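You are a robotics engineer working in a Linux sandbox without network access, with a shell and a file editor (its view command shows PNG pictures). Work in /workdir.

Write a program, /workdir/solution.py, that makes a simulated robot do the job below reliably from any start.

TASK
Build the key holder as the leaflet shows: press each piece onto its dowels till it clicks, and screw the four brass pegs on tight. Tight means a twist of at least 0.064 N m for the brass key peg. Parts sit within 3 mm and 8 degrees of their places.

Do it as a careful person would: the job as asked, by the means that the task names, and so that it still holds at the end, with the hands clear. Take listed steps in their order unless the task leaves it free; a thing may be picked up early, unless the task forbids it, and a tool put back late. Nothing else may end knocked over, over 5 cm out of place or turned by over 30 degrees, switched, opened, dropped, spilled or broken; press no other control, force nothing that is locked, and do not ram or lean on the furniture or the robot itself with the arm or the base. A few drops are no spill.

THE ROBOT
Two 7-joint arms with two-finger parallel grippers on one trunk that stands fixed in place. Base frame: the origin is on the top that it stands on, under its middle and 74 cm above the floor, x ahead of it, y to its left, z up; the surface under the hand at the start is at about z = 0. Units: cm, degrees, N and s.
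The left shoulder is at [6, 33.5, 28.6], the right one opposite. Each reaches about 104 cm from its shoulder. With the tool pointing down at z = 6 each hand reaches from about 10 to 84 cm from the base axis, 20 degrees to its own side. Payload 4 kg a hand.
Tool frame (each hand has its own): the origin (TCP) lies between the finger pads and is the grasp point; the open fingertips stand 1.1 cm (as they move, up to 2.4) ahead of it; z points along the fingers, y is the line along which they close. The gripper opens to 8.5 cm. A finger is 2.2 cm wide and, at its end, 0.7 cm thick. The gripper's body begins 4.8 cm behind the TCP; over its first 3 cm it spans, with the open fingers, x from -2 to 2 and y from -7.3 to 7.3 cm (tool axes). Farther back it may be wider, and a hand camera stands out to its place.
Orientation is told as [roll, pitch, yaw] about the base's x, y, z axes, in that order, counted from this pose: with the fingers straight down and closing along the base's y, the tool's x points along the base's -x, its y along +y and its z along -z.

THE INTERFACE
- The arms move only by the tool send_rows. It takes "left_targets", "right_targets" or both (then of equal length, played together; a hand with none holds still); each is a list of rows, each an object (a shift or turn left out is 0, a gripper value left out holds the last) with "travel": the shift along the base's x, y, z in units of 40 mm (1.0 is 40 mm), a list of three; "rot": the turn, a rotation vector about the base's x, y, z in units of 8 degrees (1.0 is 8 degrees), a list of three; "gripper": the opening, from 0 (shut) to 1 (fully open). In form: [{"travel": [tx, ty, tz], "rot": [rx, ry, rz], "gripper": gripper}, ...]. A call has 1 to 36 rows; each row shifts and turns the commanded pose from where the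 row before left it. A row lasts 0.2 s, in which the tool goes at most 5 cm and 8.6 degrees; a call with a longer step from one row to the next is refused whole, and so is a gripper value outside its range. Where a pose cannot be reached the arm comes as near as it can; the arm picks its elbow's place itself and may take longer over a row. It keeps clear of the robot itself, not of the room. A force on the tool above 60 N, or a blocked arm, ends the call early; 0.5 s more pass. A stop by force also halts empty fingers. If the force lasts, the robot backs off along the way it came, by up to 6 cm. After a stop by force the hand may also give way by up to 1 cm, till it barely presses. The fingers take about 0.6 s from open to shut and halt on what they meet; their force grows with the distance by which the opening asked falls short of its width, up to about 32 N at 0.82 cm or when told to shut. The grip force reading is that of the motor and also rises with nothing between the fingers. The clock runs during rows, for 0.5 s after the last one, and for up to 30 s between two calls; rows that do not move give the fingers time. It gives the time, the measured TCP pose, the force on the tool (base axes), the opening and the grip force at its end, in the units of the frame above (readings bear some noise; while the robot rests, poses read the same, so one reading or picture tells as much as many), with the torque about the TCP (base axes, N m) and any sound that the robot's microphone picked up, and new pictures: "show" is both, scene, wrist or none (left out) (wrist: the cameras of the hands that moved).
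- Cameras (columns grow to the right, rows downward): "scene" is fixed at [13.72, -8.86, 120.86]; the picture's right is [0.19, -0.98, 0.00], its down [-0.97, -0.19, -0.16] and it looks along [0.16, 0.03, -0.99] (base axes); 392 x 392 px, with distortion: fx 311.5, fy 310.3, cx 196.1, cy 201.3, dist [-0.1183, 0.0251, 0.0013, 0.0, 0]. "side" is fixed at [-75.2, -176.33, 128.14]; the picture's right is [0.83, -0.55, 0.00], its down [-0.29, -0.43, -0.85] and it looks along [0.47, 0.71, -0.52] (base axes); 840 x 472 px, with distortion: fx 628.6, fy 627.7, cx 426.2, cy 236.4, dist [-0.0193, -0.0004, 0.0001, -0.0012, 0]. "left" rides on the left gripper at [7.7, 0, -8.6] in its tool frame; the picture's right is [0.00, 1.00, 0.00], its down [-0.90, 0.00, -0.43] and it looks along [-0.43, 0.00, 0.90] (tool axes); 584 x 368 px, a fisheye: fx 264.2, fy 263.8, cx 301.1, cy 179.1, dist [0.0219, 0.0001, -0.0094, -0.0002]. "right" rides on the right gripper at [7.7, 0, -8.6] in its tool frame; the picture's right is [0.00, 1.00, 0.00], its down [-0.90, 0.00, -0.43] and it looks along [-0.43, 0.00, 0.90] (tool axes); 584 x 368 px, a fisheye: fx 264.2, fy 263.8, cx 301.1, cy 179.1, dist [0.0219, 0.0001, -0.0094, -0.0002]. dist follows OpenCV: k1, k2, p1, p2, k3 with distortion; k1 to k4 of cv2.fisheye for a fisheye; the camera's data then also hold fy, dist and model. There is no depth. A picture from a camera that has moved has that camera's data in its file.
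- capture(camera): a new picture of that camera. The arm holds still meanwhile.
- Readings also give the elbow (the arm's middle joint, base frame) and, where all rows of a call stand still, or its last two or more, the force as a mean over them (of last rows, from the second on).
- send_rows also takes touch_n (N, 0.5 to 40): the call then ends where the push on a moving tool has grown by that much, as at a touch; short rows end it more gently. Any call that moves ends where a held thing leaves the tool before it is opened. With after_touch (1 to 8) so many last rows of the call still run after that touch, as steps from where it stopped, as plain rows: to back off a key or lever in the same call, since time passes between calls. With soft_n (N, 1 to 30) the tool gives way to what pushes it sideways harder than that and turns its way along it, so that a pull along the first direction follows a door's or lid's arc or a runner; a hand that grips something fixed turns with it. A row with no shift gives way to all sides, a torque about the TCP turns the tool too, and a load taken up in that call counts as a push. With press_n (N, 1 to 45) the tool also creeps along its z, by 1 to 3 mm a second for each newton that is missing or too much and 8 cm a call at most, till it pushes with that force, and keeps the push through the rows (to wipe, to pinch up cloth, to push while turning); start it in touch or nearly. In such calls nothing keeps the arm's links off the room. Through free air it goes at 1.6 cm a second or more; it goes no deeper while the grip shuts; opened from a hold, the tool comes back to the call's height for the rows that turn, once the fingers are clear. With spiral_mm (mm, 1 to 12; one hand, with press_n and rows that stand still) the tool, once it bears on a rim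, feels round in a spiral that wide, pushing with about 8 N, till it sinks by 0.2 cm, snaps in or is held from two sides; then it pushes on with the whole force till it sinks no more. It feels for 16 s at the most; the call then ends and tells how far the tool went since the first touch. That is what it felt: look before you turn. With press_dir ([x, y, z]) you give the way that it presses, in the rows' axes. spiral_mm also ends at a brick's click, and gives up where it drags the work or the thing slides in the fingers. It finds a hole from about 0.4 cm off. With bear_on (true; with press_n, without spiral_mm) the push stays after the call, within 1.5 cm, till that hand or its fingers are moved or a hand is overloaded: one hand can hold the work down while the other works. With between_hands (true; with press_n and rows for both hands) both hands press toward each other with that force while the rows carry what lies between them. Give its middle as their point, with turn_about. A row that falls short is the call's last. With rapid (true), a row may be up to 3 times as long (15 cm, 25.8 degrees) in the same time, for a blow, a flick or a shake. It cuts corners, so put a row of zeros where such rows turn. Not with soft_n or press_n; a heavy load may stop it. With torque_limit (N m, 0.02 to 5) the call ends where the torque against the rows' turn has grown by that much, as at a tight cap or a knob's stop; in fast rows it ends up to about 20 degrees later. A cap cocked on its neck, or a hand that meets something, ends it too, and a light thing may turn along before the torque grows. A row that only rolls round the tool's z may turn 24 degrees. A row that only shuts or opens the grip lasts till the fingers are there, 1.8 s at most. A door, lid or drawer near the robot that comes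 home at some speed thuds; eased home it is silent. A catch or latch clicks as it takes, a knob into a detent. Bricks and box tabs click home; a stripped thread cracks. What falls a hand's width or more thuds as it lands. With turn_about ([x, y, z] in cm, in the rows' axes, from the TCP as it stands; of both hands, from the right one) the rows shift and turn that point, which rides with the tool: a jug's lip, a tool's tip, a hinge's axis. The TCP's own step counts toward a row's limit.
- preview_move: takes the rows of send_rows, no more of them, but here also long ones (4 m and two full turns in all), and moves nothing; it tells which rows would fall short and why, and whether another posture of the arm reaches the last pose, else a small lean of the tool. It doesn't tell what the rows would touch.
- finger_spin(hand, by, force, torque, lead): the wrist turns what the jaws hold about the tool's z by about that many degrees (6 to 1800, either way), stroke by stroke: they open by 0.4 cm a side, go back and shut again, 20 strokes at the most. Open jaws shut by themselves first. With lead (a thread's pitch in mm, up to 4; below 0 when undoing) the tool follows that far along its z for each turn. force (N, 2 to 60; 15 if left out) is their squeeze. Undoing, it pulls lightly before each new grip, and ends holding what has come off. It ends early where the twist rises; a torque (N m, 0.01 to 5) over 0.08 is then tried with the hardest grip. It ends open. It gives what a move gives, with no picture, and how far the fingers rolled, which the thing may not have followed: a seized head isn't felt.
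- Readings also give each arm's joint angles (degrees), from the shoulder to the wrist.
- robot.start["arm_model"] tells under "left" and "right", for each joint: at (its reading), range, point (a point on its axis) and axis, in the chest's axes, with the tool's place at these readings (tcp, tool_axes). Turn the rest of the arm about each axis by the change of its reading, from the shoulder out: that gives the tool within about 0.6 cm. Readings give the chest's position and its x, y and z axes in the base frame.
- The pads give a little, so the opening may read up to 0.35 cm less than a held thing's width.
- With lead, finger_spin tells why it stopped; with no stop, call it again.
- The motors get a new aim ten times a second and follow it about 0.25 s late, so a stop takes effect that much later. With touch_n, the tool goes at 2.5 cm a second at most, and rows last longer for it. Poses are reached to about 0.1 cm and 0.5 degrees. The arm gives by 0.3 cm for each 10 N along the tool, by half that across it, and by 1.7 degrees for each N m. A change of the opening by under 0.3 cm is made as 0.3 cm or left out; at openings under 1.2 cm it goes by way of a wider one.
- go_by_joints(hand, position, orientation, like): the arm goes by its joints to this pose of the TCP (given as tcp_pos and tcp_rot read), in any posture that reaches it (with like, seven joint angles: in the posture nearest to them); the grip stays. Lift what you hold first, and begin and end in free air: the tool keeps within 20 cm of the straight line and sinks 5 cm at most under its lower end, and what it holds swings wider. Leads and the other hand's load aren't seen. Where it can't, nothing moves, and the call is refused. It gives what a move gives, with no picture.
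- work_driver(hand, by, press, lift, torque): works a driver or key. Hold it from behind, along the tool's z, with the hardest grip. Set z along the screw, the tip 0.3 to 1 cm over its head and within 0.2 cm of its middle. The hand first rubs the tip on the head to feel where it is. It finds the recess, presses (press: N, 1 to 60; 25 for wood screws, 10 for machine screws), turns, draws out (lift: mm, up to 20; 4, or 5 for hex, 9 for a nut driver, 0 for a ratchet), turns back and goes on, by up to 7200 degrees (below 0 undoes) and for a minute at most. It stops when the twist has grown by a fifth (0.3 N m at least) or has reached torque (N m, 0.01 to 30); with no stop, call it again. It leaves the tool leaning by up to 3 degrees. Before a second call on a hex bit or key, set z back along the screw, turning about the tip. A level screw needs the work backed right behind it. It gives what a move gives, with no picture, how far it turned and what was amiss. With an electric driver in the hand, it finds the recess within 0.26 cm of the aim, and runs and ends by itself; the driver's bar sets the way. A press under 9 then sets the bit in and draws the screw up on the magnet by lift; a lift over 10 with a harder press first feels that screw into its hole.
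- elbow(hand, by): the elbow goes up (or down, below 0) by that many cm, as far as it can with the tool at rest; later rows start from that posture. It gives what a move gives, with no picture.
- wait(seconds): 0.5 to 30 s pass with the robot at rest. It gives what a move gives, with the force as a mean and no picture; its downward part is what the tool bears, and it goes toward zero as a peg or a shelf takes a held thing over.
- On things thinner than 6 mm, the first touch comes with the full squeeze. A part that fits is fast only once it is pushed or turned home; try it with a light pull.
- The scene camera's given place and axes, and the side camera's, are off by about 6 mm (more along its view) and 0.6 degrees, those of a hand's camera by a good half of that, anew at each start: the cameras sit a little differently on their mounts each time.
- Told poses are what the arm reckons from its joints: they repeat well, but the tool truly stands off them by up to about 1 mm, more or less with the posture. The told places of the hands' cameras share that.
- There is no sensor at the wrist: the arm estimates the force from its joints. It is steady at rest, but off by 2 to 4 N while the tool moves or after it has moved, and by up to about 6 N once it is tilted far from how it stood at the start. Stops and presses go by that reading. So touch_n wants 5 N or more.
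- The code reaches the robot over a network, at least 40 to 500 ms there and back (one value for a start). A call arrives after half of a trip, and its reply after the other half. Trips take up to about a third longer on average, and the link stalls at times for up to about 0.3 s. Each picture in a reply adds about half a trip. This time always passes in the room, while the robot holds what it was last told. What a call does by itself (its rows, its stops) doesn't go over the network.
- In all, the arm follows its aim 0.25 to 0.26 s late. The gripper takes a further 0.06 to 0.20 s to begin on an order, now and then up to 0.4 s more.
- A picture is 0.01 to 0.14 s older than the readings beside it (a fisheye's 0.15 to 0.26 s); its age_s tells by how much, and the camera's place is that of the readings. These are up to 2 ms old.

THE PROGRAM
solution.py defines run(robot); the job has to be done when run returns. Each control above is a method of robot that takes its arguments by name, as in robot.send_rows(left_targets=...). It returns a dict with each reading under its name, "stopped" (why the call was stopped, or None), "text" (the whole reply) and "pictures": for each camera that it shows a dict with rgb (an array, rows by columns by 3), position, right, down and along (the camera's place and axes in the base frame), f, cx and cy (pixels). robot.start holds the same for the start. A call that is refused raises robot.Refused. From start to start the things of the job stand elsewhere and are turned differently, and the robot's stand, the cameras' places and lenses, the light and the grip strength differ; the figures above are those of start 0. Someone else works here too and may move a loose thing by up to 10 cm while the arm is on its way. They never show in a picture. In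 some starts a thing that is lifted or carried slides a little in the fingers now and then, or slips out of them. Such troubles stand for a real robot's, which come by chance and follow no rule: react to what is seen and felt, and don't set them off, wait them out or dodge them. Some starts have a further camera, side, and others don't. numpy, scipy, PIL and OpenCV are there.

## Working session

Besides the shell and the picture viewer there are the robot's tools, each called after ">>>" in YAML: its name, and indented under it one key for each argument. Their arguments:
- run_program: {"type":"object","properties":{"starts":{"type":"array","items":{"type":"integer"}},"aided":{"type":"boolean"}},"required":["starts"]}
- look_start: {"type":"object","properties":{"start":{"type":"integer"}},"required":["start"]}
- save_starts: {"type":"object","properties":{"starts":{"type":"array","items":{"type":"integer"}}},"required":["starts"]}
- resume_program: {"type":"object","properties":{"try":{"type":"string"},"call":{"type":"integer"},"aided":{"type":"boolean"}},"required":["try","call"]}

Start 0 reads:
time: 0.0
left_tcp_pos: [44.42, 11.81, 25.9]
left_tcp_rot: [0.0, 0.0, -0.1]
left_force: [0.0, 0.0, 0.0]
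left_moment: [0.0, 0.0, 0.0]
left_width: 8.5
left_gripper_force: 0.1
left_joint angles: [1.7, 25.3, -40.0, 89.7, 16.8, 71.2, 135.6]
left_elbow: [23.6, 33.18, 66.81]
right_tcp_pos: [45.37, -29.95, 30.14]
right_tcp_rot: [-0.1, -0.1, 0.0]
right_force: [0.0, 0.0, 0.0]
right_moment: [0.0, 0.0, 0.0]
right_width: 8.5
right_gripper_force: 0.1
right_joint angles: [-45.6, 37.5, -87.2, 91.5, 37.7, 87.0, 136.9]
right_elbow: [22.8, -51.81, 62.3]
chest position: [-0.0, 0.0, 28.58]
chest axes: [[1.0, -0.0004, 0.0], [0.0004, 1.0, 0.0], [0.0, 0.0, 1.0]]
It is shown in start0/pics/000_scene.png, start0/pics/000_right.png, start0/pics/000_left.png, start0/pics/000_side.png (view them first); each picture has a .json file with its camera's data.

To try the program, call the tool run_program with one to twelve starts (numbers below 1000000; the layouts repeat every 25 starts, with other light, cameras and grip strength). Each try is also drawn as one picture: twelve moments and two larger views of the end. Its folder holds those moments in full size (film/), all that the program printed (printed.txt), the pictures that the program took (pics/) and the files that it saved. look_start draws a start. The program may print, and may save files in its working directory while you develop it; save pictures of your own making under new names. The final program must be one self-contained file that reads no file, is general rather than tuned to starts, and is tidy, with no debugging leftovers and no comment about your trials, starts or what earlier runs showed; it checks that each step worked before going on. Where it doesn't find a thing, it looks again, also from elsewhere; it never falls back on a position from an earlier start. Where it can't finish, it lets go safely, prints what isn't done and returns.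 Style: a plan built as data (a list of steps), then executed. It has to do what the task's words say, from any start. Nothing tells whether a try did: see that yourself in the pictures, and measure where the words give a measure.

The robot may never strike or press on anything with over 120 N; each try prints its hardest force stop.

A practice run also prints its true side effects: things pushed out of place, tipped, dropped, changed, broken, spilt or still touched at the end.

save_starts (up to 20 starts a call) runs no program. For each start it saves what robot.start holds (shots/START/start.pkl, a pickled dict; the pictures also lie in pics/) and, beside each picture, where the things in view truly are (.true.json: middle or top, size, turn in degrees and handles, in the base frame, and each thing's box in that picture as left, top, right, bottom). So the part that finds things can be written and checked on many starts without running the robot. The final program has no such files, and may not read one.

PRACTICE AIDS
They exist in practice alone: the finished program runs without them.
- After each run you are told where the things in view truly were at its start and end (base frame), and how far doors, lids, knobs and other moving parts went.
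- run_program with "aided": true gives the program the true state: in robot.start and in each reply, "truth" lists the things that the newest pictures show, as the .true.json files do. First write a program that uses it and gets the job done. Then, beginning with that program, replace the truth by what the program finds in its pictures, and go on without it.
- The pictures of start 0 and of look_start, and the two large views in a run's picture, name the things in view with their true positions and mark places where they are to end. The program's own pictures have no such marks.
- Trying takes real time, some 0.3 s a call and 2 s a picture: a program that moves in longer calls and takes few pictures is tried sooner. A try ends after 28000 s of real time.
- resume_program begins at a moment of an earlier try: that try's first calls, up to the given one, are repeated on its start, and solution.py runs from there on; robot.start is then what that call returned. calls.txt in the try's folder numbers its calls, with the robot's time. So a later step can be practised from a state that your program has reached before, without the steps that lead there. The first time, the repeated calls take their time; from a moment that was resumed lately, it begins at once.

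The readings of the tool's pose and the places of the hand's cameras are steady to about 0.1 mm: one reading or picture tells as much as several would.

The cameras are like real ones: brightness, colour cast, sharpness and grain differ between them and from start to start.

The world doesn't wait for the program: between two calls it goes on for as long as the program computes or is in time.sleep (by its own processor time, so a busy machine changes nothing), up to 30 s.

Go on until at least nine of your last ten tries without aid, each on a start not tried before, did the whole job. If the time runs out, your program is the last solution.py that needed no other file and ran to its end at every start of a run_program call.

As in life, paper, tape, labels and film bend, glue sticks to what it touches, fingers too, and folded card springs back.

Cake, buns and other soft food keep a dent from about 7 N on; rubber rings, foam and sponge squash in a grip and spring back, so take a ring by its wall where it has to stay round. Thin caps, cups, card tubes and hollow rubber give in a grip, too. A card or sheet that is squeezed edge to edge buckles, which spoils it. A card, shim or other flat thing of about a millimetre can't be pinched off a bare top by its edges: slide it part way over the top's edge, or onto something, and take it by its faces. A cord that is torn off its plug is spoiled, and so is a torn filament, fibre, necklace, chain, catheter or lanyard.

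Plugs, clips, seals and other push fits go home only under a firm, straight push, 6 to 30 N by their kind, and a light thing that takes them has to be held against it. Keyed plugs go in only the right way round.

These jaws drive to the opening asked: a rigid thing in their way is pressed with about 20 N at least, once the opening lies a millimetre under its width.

```bash
cd /workdir; ls -laR . | head -50; cat start0/pics/*.json; nproc; free -g; python3 -c "import cv2, scipy, numpy; print(cv2.__version__, scipy.__version__, numpy.__version__)"
```

```text
.:
total 16
drwxr-xr-x  4 agent agent 4096 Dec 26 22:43 .
drwxr-xr-x 22 root  root  4096 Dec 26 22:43 ..
drwxr-xr-x  2 agent agent 4096 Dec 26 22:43 pics
drwxr-xr-x  3 agent agent 4096 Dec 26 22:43 start0

./pics:
total 8
drwxr-xr-x 2 agent agent 4096 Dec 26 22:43 .
drwxr-xr-x 4 agent agent 4096 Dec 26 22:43 ..

./start0:
total 12
drwxr-xr-x 3 agent agent 4096 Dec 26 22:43 .
drwxr-xr-x 4 agent agent 4096 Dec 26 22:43 ..
drwxr-xr-x 2 agent agent 4096 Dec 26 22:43 pics

./start0/pics:
total 1316
drwxr-xr-x 2 agent agent   4096 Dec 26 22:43 .
drwxr-xr-x 3 agent agent   4096 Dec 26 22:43 ..
-rw-r--r-- 1 agent agent    269 Jan  1  1970 000_left.json
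-rw-r--r-- 1 agent agent 316481 Jan  1  1970 000_left.png
-rw-r--r-- 1 agent agent    270 Jan  1  1970 000_right.json
-rw-r--r-- 1 agent agent 282561 Jan  1  1970 000_right.png
-rw-r--r-- 1 agent agent    270 Jan  1  1970 000_scene.json
-rw-r--r-- 1 agent agent 215788 Jan  1  1970 000_scene.png
-rw-r--r-- 1 agent agent    277 Jan  1  1970 000_side.json
-rw-r--r-- 1 agent agent 500380 Jan  1  1970 000_side.png
{"position": [36.72, 11.77, 34.61], "right": [-0.0006, 1.0, 0.0009], "down": [0.9024, 0.0001, 0.4311], "along": [0.4311, 0.0012, -0.9023], "f": 264.2, "cx": 301.1, "cy": 179.1, "fy": 263.8, "dist": [0.0219, 0.0001, -0.0094, -0.0002], "model": "fisheye", "age_s": 0.212}{"position": [37.77, -29.91, 38.72], "right": [-0.0009, 1.0, -0.0004], "down": [0.9012, 0.001, 0.4334], "along": [0.4334, 0.0001, -0.9012], "f": 264.2, "cx": 301.1, "cy": 179.1, "fy": 263.8, "dist": [0.0219, 0.0001, -0.0094, -0.0002], "model": "fisheye", "age_s": 0.227}{"position": [13.72, -8.86, 120.86], "right": [0.1903, -0.9817, 0.0], "down": [-0.9686, -0.1878, -0.1628], "along": [0.1598, 0.031, -0.9867], "f": 311.5, "cx": 196.1, "cy": 201.3, "fy": 310.3, "dist": [-0.1183, 0.0251, 0.0013, 0.0, 0], "model": "radial", "age_s": 0.094}{"position": [-75.2, -176.33, 128.14], "right": [0.833, -0.5533, 0.0], "down": [-0.2878, -0.4333, -0.8541], "along": [0.4725, 0.7115, -0.5201], "f": 628.6, "cx": 426.2, "cy": 236.4, "fy": 627.7, "dist": [-0.0193, -0.0004, 0.0001, -0.0012, 0], "model": "radial", "age_s": 0.066}2
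               total        used        free      shared  buff/cache   available
Mem:               3           0           3           0           0           3
Swap:              0           0           0
4.12.0 1.16.1 2.3.5
```

View /workdir/start0/pics/000_scene.png

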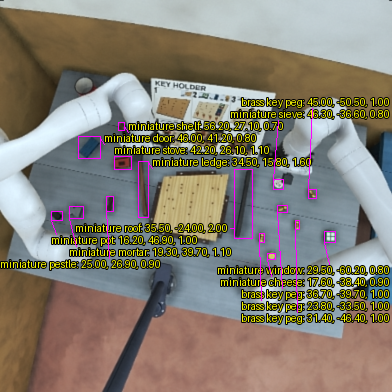

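View /workdir/start0/pics/000_right.png

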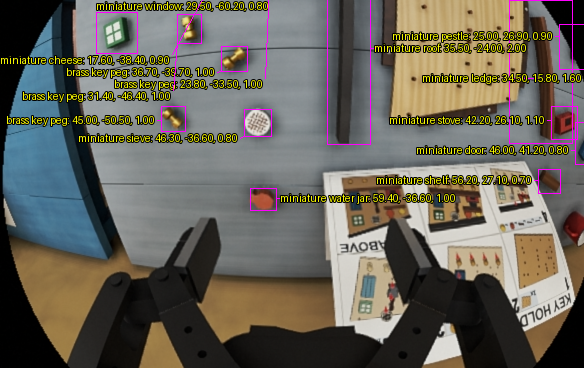

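View /workdir/start0/pics/000_left.png

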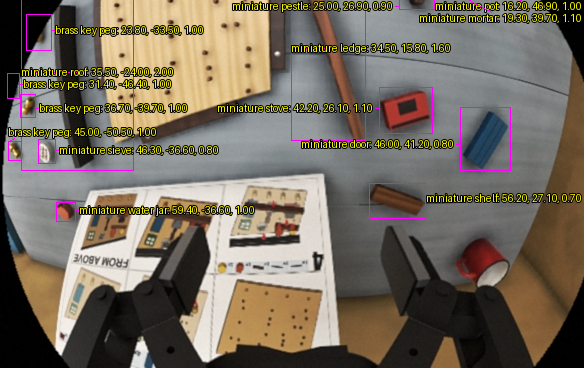

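View /workdir/start0/pics/000_side.png

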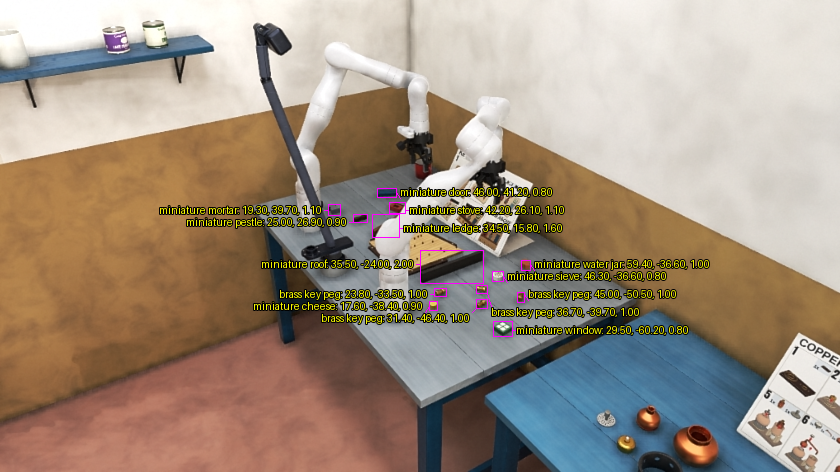

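>>> save_starts:
  starts: [0,1,2,3,4,5,6,7,8,9,10,11,12,13,14,15,16,17,18,19]

```text
shots/0: start.pkl, pics/000_scene.true.json, pics/000_right.true.json, pics/000_left.true.json, pics/000_side.true.json
shots/1: start.pkl, pics/000_scene.true.json, pics/000_right.true.json, pics/000_left.true.json, pics/000_side.true.json
shots/2: start.pkl, pics/000_scene.true.json, pics/000_right.true.json, pics/000_left.true.json, pics/000_side.true.json
shots/3: start.pkl, pics/000_scene.true.json, pics/000_right.true.json, pics/000_left.true.json, pics/000_side.true.json
shots/4: start.pkl, pics/000_scene.true.json, pics/000_right.true.json, pics/000_left.true.json, pics/000_side.true.json
shots/5: start.pkl, pics/000_scene.true.json, pics/000_right.true.json, pics/000_left.true.json, pics/000_side.true.json
shots/6: start.pkl, pics/000_scene.true.json, pics/000_right.true.json, pics/000_left.true.json, pics/000_side.true.json
shots/7: start.pkl, pics/000_scene.true.json, pics/000_right.true.json, pics/000_left.true.json, pics/000_side.true.json
shots/8: start.pkl, pics/000_scene.true.json, pics/000_right.true.json, pics/000_left.true.json, pics/000_side.true.json
shots/9: start.pkl, pics/000_scene.true.json, pics/000_right.true.json, pics/000_left.true.json, pics/000_side.true.json
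shots/10: start.pkl, pics/000_scene.true.json, pics/000_right.true.json, pics/000_left.true.json, pics/000_side.true.json
shots/11: start.pkl, pics/000_scene.true.json, pics/000_right.true.json, pics/000_left.true.json, pics/000_side.true.json
shots/12: start.pkl, pics/000_scene.true.json, pics/000_right.true.json, pics/000_left.true.json, pics/000_side.true.json
shots/13: start.pkl, pics/000_scene.true.json, pics/000_right.true.json, pics/000_left.true.json, pics/000_side.true.json
shots/14: start.pkl, pics/000_scene.true.json, pics/000_right.true.json, pics/000_left.true.json, pics/000_side.true.json
shots/15: start.pkl, pics/000_scene.true.json, pics/000_right.true.json, pics/000_left.true.json, pics/000_side.true.json
shots/16: start.pkl, pics/000_scene.true.json, pics/000_right.true.json, pics/000_left.true.json, pics/000_side.true.json
shots/17: start.pkl, pics/000_scene.true.json, pics/000_right.true.json, pics/000_left.true.json, pics/000_side.true.json
shots/18: start.pkl, pics/000_scene.true.json, pics/000_right.true.json, pics/000_left.true.json, pics/000_side.true.json
shots/19: start.pkl, pics/000_scene.true.json, pics/000_right.true.json, pics/000_left.true.json, pics/000_side.true.json
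```

>>> save_starts:
  starts: [20,21,22,23,24]

```text
shots/20: start.pkl, pics/000_scene.true.json, pics/000_right.true.json, pics/000_left.true.json, pics/000_side.true.json
shots/21: start.pkl, pics/000_scene.true.json, pics/000_right.true.json, pics/000_left.true.json, pics/000_side.true.json
shots/22: start.pkl, pics/000_scene.true.json, pics/000_right.true.json, pics/000_left.true.json, pics/000_side.true.json
shots/23: start.pkl, pics/000_scene.true.json, pics/000_right.true.json, pics/000_left.true.json, pics/000_side.true.json
shots/24: start.pkl, pics/000_scene.true.json, pics/000_right.true.json, pics/000_left.true.json, pics/000_side.true.json
```

```bash
cd /workdir; ls -R shots/0; cat shots/0/pics/000_scene.true.json; echo; python3 -c "
import pickle
d=pickle.load(open('shots/0/start.pkl','rb'))
for k,v in d.items():
    if k=='pictures':
        for c,p in v.items():
            print(c,{a:(b if a!='rgb' else b.shape) for a,b in p.items()})
    else: print(k,repr(v))
"; pip list 2>/dev/null
```

```text
shots/0:
pics
start.pkl

shots/0/pics:
000_left.json
000_left.png
000_left.true.json
000_right.json
000_right.png
000_right.true.json
000_scene.json
000_scene.png
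000_scene.true.json
000_side.json
000_side.png
000_side.true.json
{"time_s": 0.0, "things": [{"name": "miniature ledge", "centre": [34.5, 15.8, 1.6], "size": [24.0, 1.4, 3.2], "yaw": 18.0, "tilt": 0, "foot_top_z": [0.0, 3.2], "box": [138, 161, 148, 217]}, {"name": "miniature roof", "centre": [35.5, -24.0, 2.0], "size": [26.2, 7.6, 4.0], "yaw": -14.0, "tilt": 0, "foot_top_z": [0.0, 4.0], "box": [234, 169, 252, 238]}, {"name": "miniature shelf", "centre": [56.2, 27.1, 0.7], "size": [8.8, 1.4, 2.6], "yaw": 70.0, "tilt": 90, "foot_top_z": [0.0, 1.4], "box": [118, 122, 124, 130]}, {"name": "miniature stove", "centre": [42.2, 26.1, 1.1], "size": [6.0, 3.8, 2.2], "yaw": -71.0, "tilt": 0, "foot_top_z": [0.0, 2.2], "box": [114, 156, 131, 169]}, {"name": "miniature pot", "centre": [16.2, 46.9, 1.0], "size": [3.8, 2.6, 2.0], "yaw": 63.0, "tilt": 0, "foot_top_z": [0.0, 2.0], "box": [51, 211, 62, 220]}, {"name": "miniature mortar", "centre": [19.3, 39.7, 1.1], "size": [3.8, 4.4, 2.2], "yaw": 178.0, "tilt": 0, "foot_top_z": [0.0, 2.2], "box": [69, 206, 83, 218]}, {"name": "miniature pestle", "centre": [25.0, 26.9, 0.9], "size": [1.6, 5.8, 1.8], "yaw": -87.0, "tilt": 0, "foot_top_z": [0.0, 1.8], "box": [106, 196, 113, 211]}, {"name": "miniature door", "centre": [46.0, 41.2, 0.8], "size": [4.2, 8.4, 1.6], "yaw": 64.0, "tilt": 0, "foot_top_z": [0.0, 1.6], "box": [78, 136, 100, 158]}, {"name": "miniature window", "centre": [29.5, -60.2, 0.8], "size": [4.2, 4.2, 1.6], "yaw": -172.0, "tilt": 0, "foot_top_z": [0.0, 1.6], "box": [324, 231, 335, 242]}, {"name": "miniature water jar", "centre": [59.4, -36.6, 1.0], "size": [3.0, 3.8, 2.0], "yaw": 161.0, "tilt": 0, "foot_top_z": [0.0, 2.0]}, {"name": "miniature cheese", "centre": [17.6, -38.4, 0.9], "size": [2.6, 2.6, 1.8], "yaw": 162.0, "tilt":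 0, "foot_top_z": [0.0, 1.8], "box": [267, 253, 275, 259]}, {"name": "miniature sieve", "centre": [46.3, -36.6, 0.8], "size": [3.8, 3.8, 1.6], "yaw": -116.0, "tilt": 0, "foot_top_z": [0.0, 1.6], "box": [273, 179, 283, 189]}, {"name": "brass key peg", "centre": [36.7, -39.7, 1.0], "size": [2.0, 2.0, 3.4], "yaw": 125.0, "tilt": 88, "foot_top_z": [-0.1, 2.0], "box": [277, 205, 287, 212]}, {"name": "brass key peg", "centre": [45.0, -50.5, 1.0], "size": [2.0, 2.0, 3.4], "yaw": 40.0, "tilt": 88, "foot_top_z": [-0.1, 2.0], "box": [308, 189, 316, 198]}, {"name": "brass key peg", "centre": [23.8, -33.5, 1.0], "size": [2.0, 2.0, 3.4], "yaw": -179.0, "tilt": 88, "foot_top_z": [-0.1, 2.0], "box": [259, 233, 264, 242]}, {"name": "brass key peg", "centre": [31.4, -46.4, 1.0], "size": [2.0, 2.0, 3.4], "yaw": -170.0, "tilt": 88, "foot_top_z": [-0.1, 2.0], "box": [295, 220, 299, 229]}]}
stopped None
text 'time: 0.0\nleft_tcp_pos: [44.42, 11.81, 25.9]\nleft_tcp_rot: [0.0, 0.0, -0.1]\nleft_force: [0.0, 0.0, 0.0]\nleft_moment: [0.0, 0.0, 0.0]\nleft_width: 8.5\nleft_gripper_force: 0.1\nleft_joint angles: [1.7, 25.3, -40.0, 89.7, 16.8, 71.2, 135.6]\nleft_elbow: [23.6, 33.18, 66.81]\nright_tcp_pos: [45.37, -29.95, 30.14]\nright_tcp_rot: [-0.1, -0.1, 0.0]\nright_force: [0.0, 0.0, 0.0]\nright_moment: [0.0, 0.0, 0.0]\nright_width: 8.5\nright_gripper_force: 0.1\nright_joint angles: [-45.6, 37.5, -87.2, 91.5, 37.7, 87.0, 136.9]\nright_elbow: [22.8, -51.81, 62.3]\nchest position: [-0.0, 0.0, 28.58]\nchest axes: [[1.0, -0.0004, 0.0], [0.0004, 1.0, 0.0], [0.0, 0.0, 1.0]]'
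time 0.0
left_tcp_pos [44.42, 11.81, 25.9]
left_tcp_rot [0.0, 0.0, -0.1]
left_force [0.0, 0.0, 0.0]
left_moment [0.0, 0.0, 0.0]
left_width 8.5
left_gripper_force 0.1
left_joint angles [1.7, 25.3, -40.0, 89.7, 16.8, 71.2, 135.6]
left_elbow [23.6, 33.18, 66.81]
right_tcp_pos [45.37, -29.95, 30.14]
right_tcp_rot [-0.1, -0.1, 0.0]
right_force [0.0, 0.0, 0.0]
right_moment [0.0, 0.0, 0.0]
right_width 8.5
right_gripper_force 0.1
right_joint angles [-45.6, 37.5, -87.2, 91.5, 37.7, 87.0, 136.9]
right_elbow [22.8, -51.81, 62.3]
chest position [-0.0, 0.0, 28.58]
chest axes [[1.0, -0.0004, 0.0], [0.0004, 1.0, 0.0], [0.0, 0.0, 1.0]]
scene {'position': array([ 13.72,  -8.86, 120.86]), 'right': array([ 0.1903, -0.9817,  0.    ]), 'down': array([-0.9686, -0.1878, -0.1628]), 'along': array([ 0.1598,  0.031 , -0.9867]), 'f': 311.5, 'cx': 196.1, 'cy': 201.3, 'fy': 310.3, 'dist': array([-0.1183,  0.0251,  0.0013,  0.    ,  0.    ]), 'model': 'radial', 'age_s': 0.094, 'rgb': (392, 392, 3)}
right {'position': array([ 37.77, -29.91,  38.72]), 'right': array([-9.e-04,  1.e+00, -4.e-04]), 'down': array([0.9012, 0.001 , 0.4334]), 'along': array([ 4.334e-01,  1.000e-04, -9.012e-01]), 'f': 264.2, 'cx': 301.1, 'cy': 179.1, 'fy': 263.8, 'dist': array([ 0.0219,  0.0001, -0.0094, -0.0002]), 'model': 'fisheye', 'age_s': 0.227, 'rgb': (368, 584, 3)}
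left {'position': array([36.72, 11.77, 34.61]), 'right': array([-6.e-04,  1.e+00,  9.e-04]), 'down': array([9.024e-01, 1.000e-04, 4.311e-01]), 'along': array([ 0.4311,  0.0012, -0.9023]), 'f': 264.2, 'cx': 301.1, 'cy': 179.1, 'fy': 263.8, 'dist': array([ 0.0219,  0.0001, -0.0094, -0.0002]), 'model': 'fisheye', 'age_s': 0.212, 'rgb': (368, 584, 3)}
side {'position': array([ -75.2 , -176.33,  128.14]), 'right': array([ 0.833 , -0.5533,  0.    ]), 'down': array([-0.2878, -0.4333, -0.8541]), 'along': array([ 0.4725,  0.7115, -0.5201]), 'f': 628.6, 'cx': 426.2, 'cy': 236.4, 'fy': 627.7, 'dist': array([-0.0193, -0.0004,  0.0001, -0.0012,  0.    ]), 'model': 'radial', 'age_s': 0.066, 'rgb': (472, 840, 3)}
arm_model {'left': {'at': [1.66, 25.25, -40.01, 89.74, 16.84, 71.19, 135.59], 'range': [[-175.0, 175.0], [-126.0, 126.0], [-175.0, 175.0], [2.0, 145.0], [-175.0, 175.0], [-117.0, 117.0], [-175.0, 175.0]], 'point': [[6.0, 33.0, -12.83], [6.02, 33.54, 0.0], [15.0, 33.91, 19.03], [23.59, 33.18, 38.23], [37.29, 18.88, 31.69], [44.44, 11.85, 28.27], [44.42, 11.84, 11.52]], 'axis': [[0.0, 0.0, -1.0], [0.029, 0.9996, 0.0], [0.4264, -0.0124, 0.9045], [0.6035, 0.7487, -0.2743], [0.6757, -0.6628, -0.3225], [0.7002, 0.7139, 0.0], [-0.0001, 0.0001, -1.0]], 'slides': [False, False, False, False, False, False, False], 'tcp': [44.42, 11.84, -2.68], 'tool_axes': [[-1.0, 0.0006, 0.0001], [0.0006, 1.0, 0.0001], [-0.0001, 0.0001, -1.0]]}, 'right': {'at': [-45.56, 37.55, -87.16, 91.53, 37.69, 87.03, 136.86], 'range': [[-175.0, 175.0], [-126.0, 126.0], [-175.0, 175.0], [2.0, 145.0], [-175.0, 175.0], [-117.0, 117.0], [-175.0, 175.0]], 'point': [[6.0, -33.0, -12.83], [5.62, -33.38, 0.0], [14.14, -42.98, 16.68], [22.79, -51.75, 33.75], [37.65, -37.14, 33.07], [45.36, -29.89, 32.53], [45.38, -29.9, 15.78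]], 'axis': [[0.0, 0.0, 1.0], [0.7139, 0.7002, 0.0], [-0.4267, 0.4351, -0.7928], [-0.5191, 0.6, 0.6087], [-0.7289, -0.6827, 0.0513], [-0.6837, 0.7298, -0.0023], [-0.002, 0.0013, 1.0]], 'slides': [False, False, False, False, False, False, False], 'tcp': [45.41, -29.92, 1.58], 'tool_axes': [[-1.0, 0.0002, -0.002], [0.0002, 1.0, -0.0013], [0.002, -0.0013, -1.0]]}}
```

```bash
cd /workdir; cat > summ.py <<'E'
import json,pickle,glob,sys
for s in range(25):
    d=pickle.load(open(f'shots/{s}/start.pkl','rb'))
    th={}
    L=[]
    for f in glob.glob(f'shots/{s}/pics/*.true.json'):
        for t in json.load(open(f))['things']:
            k=(t['name'],tuple(t['centre']))
            th[k]=t
    print('START',s,list(d['pictures']),d['left_tcp_pos'],d['right_tcp_pos'],d['chest position'], d['pictures']['scene']['position'])
    if s in map(int,sys.argv[1:]):
      for k in sorted(th):
        t=th[k]; print('   ',t['name'],t['centre'],t['size'],t['yaw'],t['tilt'],t['foot_top_z'],{a:b for a,b in t.items() if a not in('name','centre','size','yaw','tilt','foot_top_z','box')})
E
python3 summ.py 1 2 3 4
python3 -c "
import cv2,numpy as np
ims=[cv2.imread(f'shots/{s}/pics/000_scene.png') for s in range(25)]
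print([i.shape for i in ims])
for k in range(3):
  sub=ims[k*9:k*9+9]
  while len(sub)<9: sub.append(np.zeros_like(ims[0]))
  sub=[cv2.resize(i,(520,520),interpolation=cv2.INTER_CUBIC) for i in sub]
  cv2.imwrite(f'pics/m{k}.png',np.vstack([np.hstack(sub[r*3:r*3+3]) for r in range(3)]))
"
```

```text
START 0 ['scene', 'right', 'left', 'side'] [44.42, 11.81, 25.9] [45.37, -29.95, 30.14] [-0.0, 0.0, 28.58] [ 13.72  -8.86 120.86]
START 1 ['scene', 'right', 'left', 'side'] [44.38, 11.96, 24.27] [44.67, -30.87, 28.96] [0.01, -0.01, 28.57] [ 26.3  -18.59 117.55]
    brass key peg [14.0, -18.5, 1.0] [2.0, 2.0, 3.4] -93.0 88 [-0.1, 2.0] {}
    brass key peg [34.5, -41.1, 1.0] [2.0, 2.0, 3.4] 83.0 88 [-0.1, 2.0] {}
    brass key peg [36.5, -35.8, 1.0] [2.0, 2.0, 3.4] -157.0 88 [-0.1, 2.0] {}
    brass key peg [44.8, -46.4, 1.0] [2.0, 2.0, 3.4] 14.0 88 [-0.1, 2.0] {}
    miniature cheese [43.2, -36.8, 0.9] [2.6, 2.6, 1.8] 172.0 0 [0.0, 1.8] {}
    miniature door [39.3, 25.7, 0.8] [4.2, 8.4, 1.6] -160.0 0 [0.0, 1.6] {}
    miniature ledge [26.6, 17.9, 1.6] [24.0, 1.4, 3.2] 2.0 0 [0.0, 3.2] {}
    miniature mortar [61.3, 29.3, 1.1] [3.8, 4.4, 2.2] 58.0 0 [0.0, 2.2] {}
    miniature pestle [46.4, 34.8, 0.9] [1.6, 5.8, 1.8] -133.0 0 [0.0, 1.8] {}
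    miniature pot [15.2, 38.5, 1.0] [3.8, 2.6, 2.0] -124.0 0 [0.0, 2.0] {}
    miniature roof [35.5, -19.0, 2.0] [26.2, 7.6, 4.0] -14.0 0 [0.0, 4.0] {}
    miniature shelf [26.6, 25.0, 0.7] [8.8, 1.4, 2.6] -159.0 90 [0.0, 1.4] {}
    miniature sieve [62.9, -30.3, 0.8] [3.8, 3.8, 1.6] -137.0 0 [0.0, 1.6] {}
    miniature stove [23.0, 37.6, 1.1] [6.0, 3.8, 2.2] -55.0 0 [0.0, 2.2] {}
    miniature water jar [29.6, -51.3, 1.0] [3.0, 3.8, 2.0] -146.0 0 [0.0, 2.0] {}
    miniature window [25.5, -43.1, 0.8] [4.2, 4.2, 1.6] -41.0 0 [0.0, 1.6] {}
START 2 ['scene', 'right', 'left', 'side'] [43.44, 15.17, 31.56] [47.41, -26.67, 29.12] [0.0, 0.0, 28.58] [  8.64   1.6  116.88]
    brass key peg [15.3, -34.2, 1.0] [2.0, 2.0, 3.4] -140.0 88 [-0.1, 2.0] {}
    brass key peg [24.6, -29.2, 1.0] [2.0, 2.0, 3.4] -176.0 88 [-0.1, 2.0] {}
    brass key peg [32.4, -29.9, 1.0] [2.0, 2.0, 3.4] -153.0 88 [-0.1, 2.0] {}
    brass key peg [47.4, -29.1, 1.0] [2.0, 2.0, 3.4] -170.0 88 [-0.1, 2.0] {}
    miniature cheese [44.6, -39.5, 0.9] [2.6, 2.6, 1.8] 8.0 0 [0.0, 1.8] {}
    miniature door [66.4, 24.9, 0.8] [4.2, 8.4, 1.6] 97.0 0 [0.0, 1.6] {}
    miniature ledge [45.4, 21.8, 1.6] [24.0, 1.4, 3.2] -31.0 0 [0.0, 3.2] {}
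    miniature mortar [62.4, 37.5, 1.1] [3.8, 4.4, 2.2] -68.0 0 [0.0, 2.2] {}
    miniature pestle [22.0, 17.6, 0.9] [1.6, 5.8, 1.8] -129.0 0 [0.0, 1.8] {}
    miniature pot [30.9, 38.7, 1.0] [3.8, 2.6, 2.0] 16.0 0 [0.0, 2.0] {}
    miniature roof [35.5, -19.0, 2.0] [26.2, 7.6, 4.0] -14.0 0 [0.0, 4.0] {}
    miniature shelf [21.8, 38.6, 0.7] [8.8, 1.4, 2.6] 121.0 90 [0.0, 1.4] {}
    miniature sieve [27.8, -50.3, 0.8] [3.8, 3.8, 1.6] -141.0 0 [0.0, 1.6] {}
    miniature stove [36.5, 51.1, 1.1] [6.0, 3.8, 2.2] 33.0 0 [0.0, 2.2] {}
    miniature water jar [26.3, -38.0, 1.0] [3.0, 3.8, 2.0] -109.0 0 [0.0, 2.0] {}
    miniature window [35.2, -37.2, 0.8] [4.2, 4.2, 1.6] -61.0 0 [0.0, 1.6] {}
START 3 ['scene', 'right', 'left', 'side'] [41.82, 19.07, 31.75] [50.27, -20.71, 27.75] [-0.0, -0.0, 28.57] [ 13.58  -6.94 120.59]
    brass key peg [28.1, -35.3, 1.0] [2.0, 2.0, 3.4] -143.0 88 [-0.1, 2.0] {}
    brass key peg [35.9, -33.4, 1.0] [2.0, 2.0, 3.4] -147.0 88 [-0.1, 2.0] {}
    brass key peg [43.9, -29.2, 1.0] [2.0, 2.0, 3.4] 160.0 88 [-0.1, 2.0] {}
    brass key peg [47.6, -39.5, 1.0] [2.0, 2.0, 3.4] 22.0 88 [-0.1, 2.0] {}
    miniature cheese [11.4, -25.2, 0.9] [2.6, 2.6, 1.8] 156.0 0 [0.0, 1.8] {}
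    miniature door [18.3, 42.7, 0.8] [4.2, 8.4, 1.6] 17.0 0 [0.0, 1.6] {}
    miniature ledge [41.2, 27.5, 1.6] [24.0, 1.4, 3.2] -1.0 0 [0.0, 3.2] {}
    miniature mortar [52.2, 45.0, 1.1] [3.8, 4.4, 2.2] 83.0 0 [0.0, 2.2] {}
    miniature pestle [39.1, 46.4, 0.9] [1.6, 5.8, 1.8] 97.0 0 [0.0, 1.8] {}
    miniature pot [28.7, 36.6, 1.0] [3.8, 2.6, 2.0] -146.0 0 [0.0, 2.0] {}
    miniature roof [35.5, -14.0, 2.0] [26.2, 7.6, 4.0] -14.0 0 [0.0, 4.0] {}
    miniature shelf [19.3, 31.7, 0.7] [8.8, 1.4, 2.6] -10.0 90 [0.0, 1.4] {}
    miniature sieve [14.2, -33.3, 0.8] [3.8, 3.8, 1.6] 162.0 0 [0.0, 1.6] {}
    miniature stove [17.3, 53.1, 1.1] [6.0, 3.8, 2.2] 150.0 0 [0.0, 2.2] {}
    miniature water jar [53.6, -42.1, 1.0] [3.0, 3.8, 2.0] -126.0 0 [0.0, 2.0] {}
    miniature window [30.3, -25.9, 0.8] [4.2, 4.2, 1.6] 129.0 0 [0.0, 1.6] {}
START 4 ['scene', 'right', 'left', 'side'] [40.24, 22.23, 31.37] [49.5, -22.43, 26.38] [-0.0, 0.01, 28.56] [ -5.64  -9.15 116.37]
    brass key peg [21.6, -47.4, 1.0] [2.0, 2.0, 3.4] -39.0 88 [-0.1, 2.0] {}
    brass key peg [27.5, -24.6, 1.0] [2.0, 2.0, 3.4] -90.0 88 [-0.1, 2.0] {}
    brass key peg [33.8, -44.0, 1.0] [2.0, 2.0, 3.4] -127.0 88 [-0.1, 2.0] {}
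    brass key peg [51.0, -44.1, 1.0] [2.0, 2.0, 3.4] 1.0 88 [-0.1, 2.0] {}
    miniature cheese [46.5, -39.7, 0.9] [2.6, 2.6, 1.8] 118.0 0 [0.0, 1.8] {}
    miniature door [36.4, 45.6, 0.8] [4.2, 8.4, 1.6] 149.0 0 [0.0, 1.6] {}
    miniature ledge [37.0, 25.0, 1.6] [24.0, 1.4, 3.2] -17.0 0 [0.0, 3.2] {}
    miniature mortar [57.9, 33.4, 1.1] [3.8, 4.4, 2.2] -161.0 0 [0.0, 2.2] {}
    miniature pestle [57.1, 40.8, 0.9] [1.6, 5.8, 1.8] -92.0 0 [0.0, 1.8] {}
    miniature pot [43.7, 36.9, 1.0] [3.8, 2.6, 2.0] -140.0 0 [0.0, 2.0] {}
    miniature roof [35.5, -14.0, 2.0] [26.2, 7.6, 4.0] -14.0 0 [0.0, 4.0] {}
    miniature shelf [21.5, 35.7, 0.7] [8.8, 1.4, 2.6] -12.0 90 [0.0, 1.4] {}
    miniature sieve [40.9, -37.6, 0.8] [3.8, 3.8, 1.6] 2.0 0 [0.0, 1.6] {}
    miniature stove [21.3, 48.9, 1.1] [6.0, 3.8, 2.2] 8.0 0 [0.0, 2.2] {}
    miniature water jar [19.9, -26.0, 1.0] [3.0, 3.8, 2.0] -30.0 0 [0.0, 2.0] {}
    miniature window [23.5, -34.4, 0.8] [4.2, 4.2, 1.6] -47.0 0 [0.0, 1.6] {}
START 5 ['scene', 'right', 'left', 'side'] [39.31, 48.84, 32.96] [45.09, 9.06, 24.46] [0.01, -0.0, 28.58] [-9.51  2.7  80.5 ]
START 6 ['scene', 'right', 'left', 'side'] [49.84, 21.72, 24.08] [44.24, -12.46, 28.05] [-0.0, -0.01, 28.59] [ 12.02   4.95 120.21]
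START 7 ['scene', 'right', 'left', 'side'] [40.85, 63.2, 30.85] [37.51, 3.44, 25.49] [-0.01, 0.01, 28.58] [ 59.77 -23.9  145.11]
START 8 ['scene', 'right', 'left', 'side'] [54.24, 3.31, 33.32] [46.03, -50.03, 30.68] [-0.01, 0.02, 28.57] [ 56.15  21.1  114.58]
START 9 ['scene', 'right', 'left', 'side'] [45.43, 7.1, 26.95] [52.0, -27.27, 27.46] [0.0, 0.01, 28.58] [ -1.08 -16.07 118.65]
START 10 ['scene', 'right', 'left', 'side'] [41.52, 47.8, 28.06] [37.6, 0.3, 26.66] [0.0, 0.02, 28.57] [ 46.27  58.25 111.3 ]
START 11 ['scene', 'right', 'left', 'side'] [49.42, 22.58, 29.05] [50.04, -21.16, 29.86] [0.01, 0.02, 28.57] [-12.34  -9.11 117.33]
START 12 ['scene', 'right', 'left', 'side'] [51.16, 27.45, 27.04] [44.01, -13.46, 33.81] [0.02, -0.0, 28.58] [ 16.13   8.19 125.73]
START 13 ['scene', 'right', 'left', 'side'] [46.38, 44.13, 24.64] [37.61, 1.3, 30.66] [-0.02, 0.02, 28.58] [ 20.1   46.08 149.49]
START 14 ['scene', 'right', 'left', 'side'] [44.51, 11.32, 29.72] [46.96, -27.39, 33.64] [-0.0, -0.0, 28.59] [ 10.17  -3.12 114.5 ]
START 15 ['scene', 'right', 'left', 'side'] [43.61, 14.54, 24.24] [45.31, -30.02, 28.62] [0.01, 0.01, 28.59] [ 12.53  -8.   120.37]
START 16 ['scene', 'right', 'left', 'side'] [45.88, 3.41, 25.94] [48.15, -40.19, 25.14] [0.02, -0.01, 28.57] [ 65.43  17.32 118.07]
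START 17 ['scene', 'right', 'left', 'side'] [43.31, 15.46, 34.6] [44.1, -13.01, 30.19] [-0.01, -0.01, 28.59] [ -1.47   5.9  114.46]
START 18 ['scene', 'right', 'left', 'side'] [48.3, 24.84, 25.33] [51.89, -27.68, 25.09] [-0.01, -0.02, 28.6] [-27.18  -4.64 145.17]
START 19 ['scene', 'right', 'left', 'side'] [45.21, 8.1, 30.76] [48.74, -24.09, 31.15] [0.0, 0.0, 28.6] [ 40.3   19.37 158.05]
START 20 ['scene', 'right', 'left', 'side'] [43.35, 15.32, 26.35] [49.76, -22.06, 25.67] [0.0, -0.0, 28.58] [ -4.17  -8.61 112.78]
START 21 ['scene', 'right', 'left', 'side'] [37.64, 1.5, 25.69] [44.13, -42.82, 28.66] [-0.01, -0.0, 28.57] [ 41.94   9.38 117.71]
START 22 ['scene', 'right', 'left', 'side'] [54.33, -1.68, 32.71] [48.65, -42.97, 26.65] [0.01, -0.0, 28.57] [ 37.26 -24.47 152.14]
START 23 ['scene', 'right', 'left', 'side'] [42.94, 16.56, 25.83] [43.18, -15.61, 30.7] [-0.01, -0.01, 28.6] [-10.74  10.6  114.78]
START 24 ['scene', 'right', 'left', 'side'] [43.38, 15.24, 29.47] [47.88, -25.77, 34.04] [-0.02, 0.01, 28.6] [  4.45 -12.33 114.93]
[(392, 392, 3), (392, 392, 3), (392, 392, 3), (392, 392, 3), (392, 392, 3), (392, 392, 3), (392, 392, 3), (392, 392, 3), (392, 392, 3), (392, 392, 3), (392, 392, 3), (392, 392, 3), (392, 392, 3), (392, 392, 3), (392, 392, 3), (392, 392, 3), (392, 392, 3), (392, 392, 3), (392, 392, 3), (392, 392, 3), (392, 392, 3), (392, 392, 3), (392, 392, 3), (392, 392, 3), (392, 392, 3)]
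```

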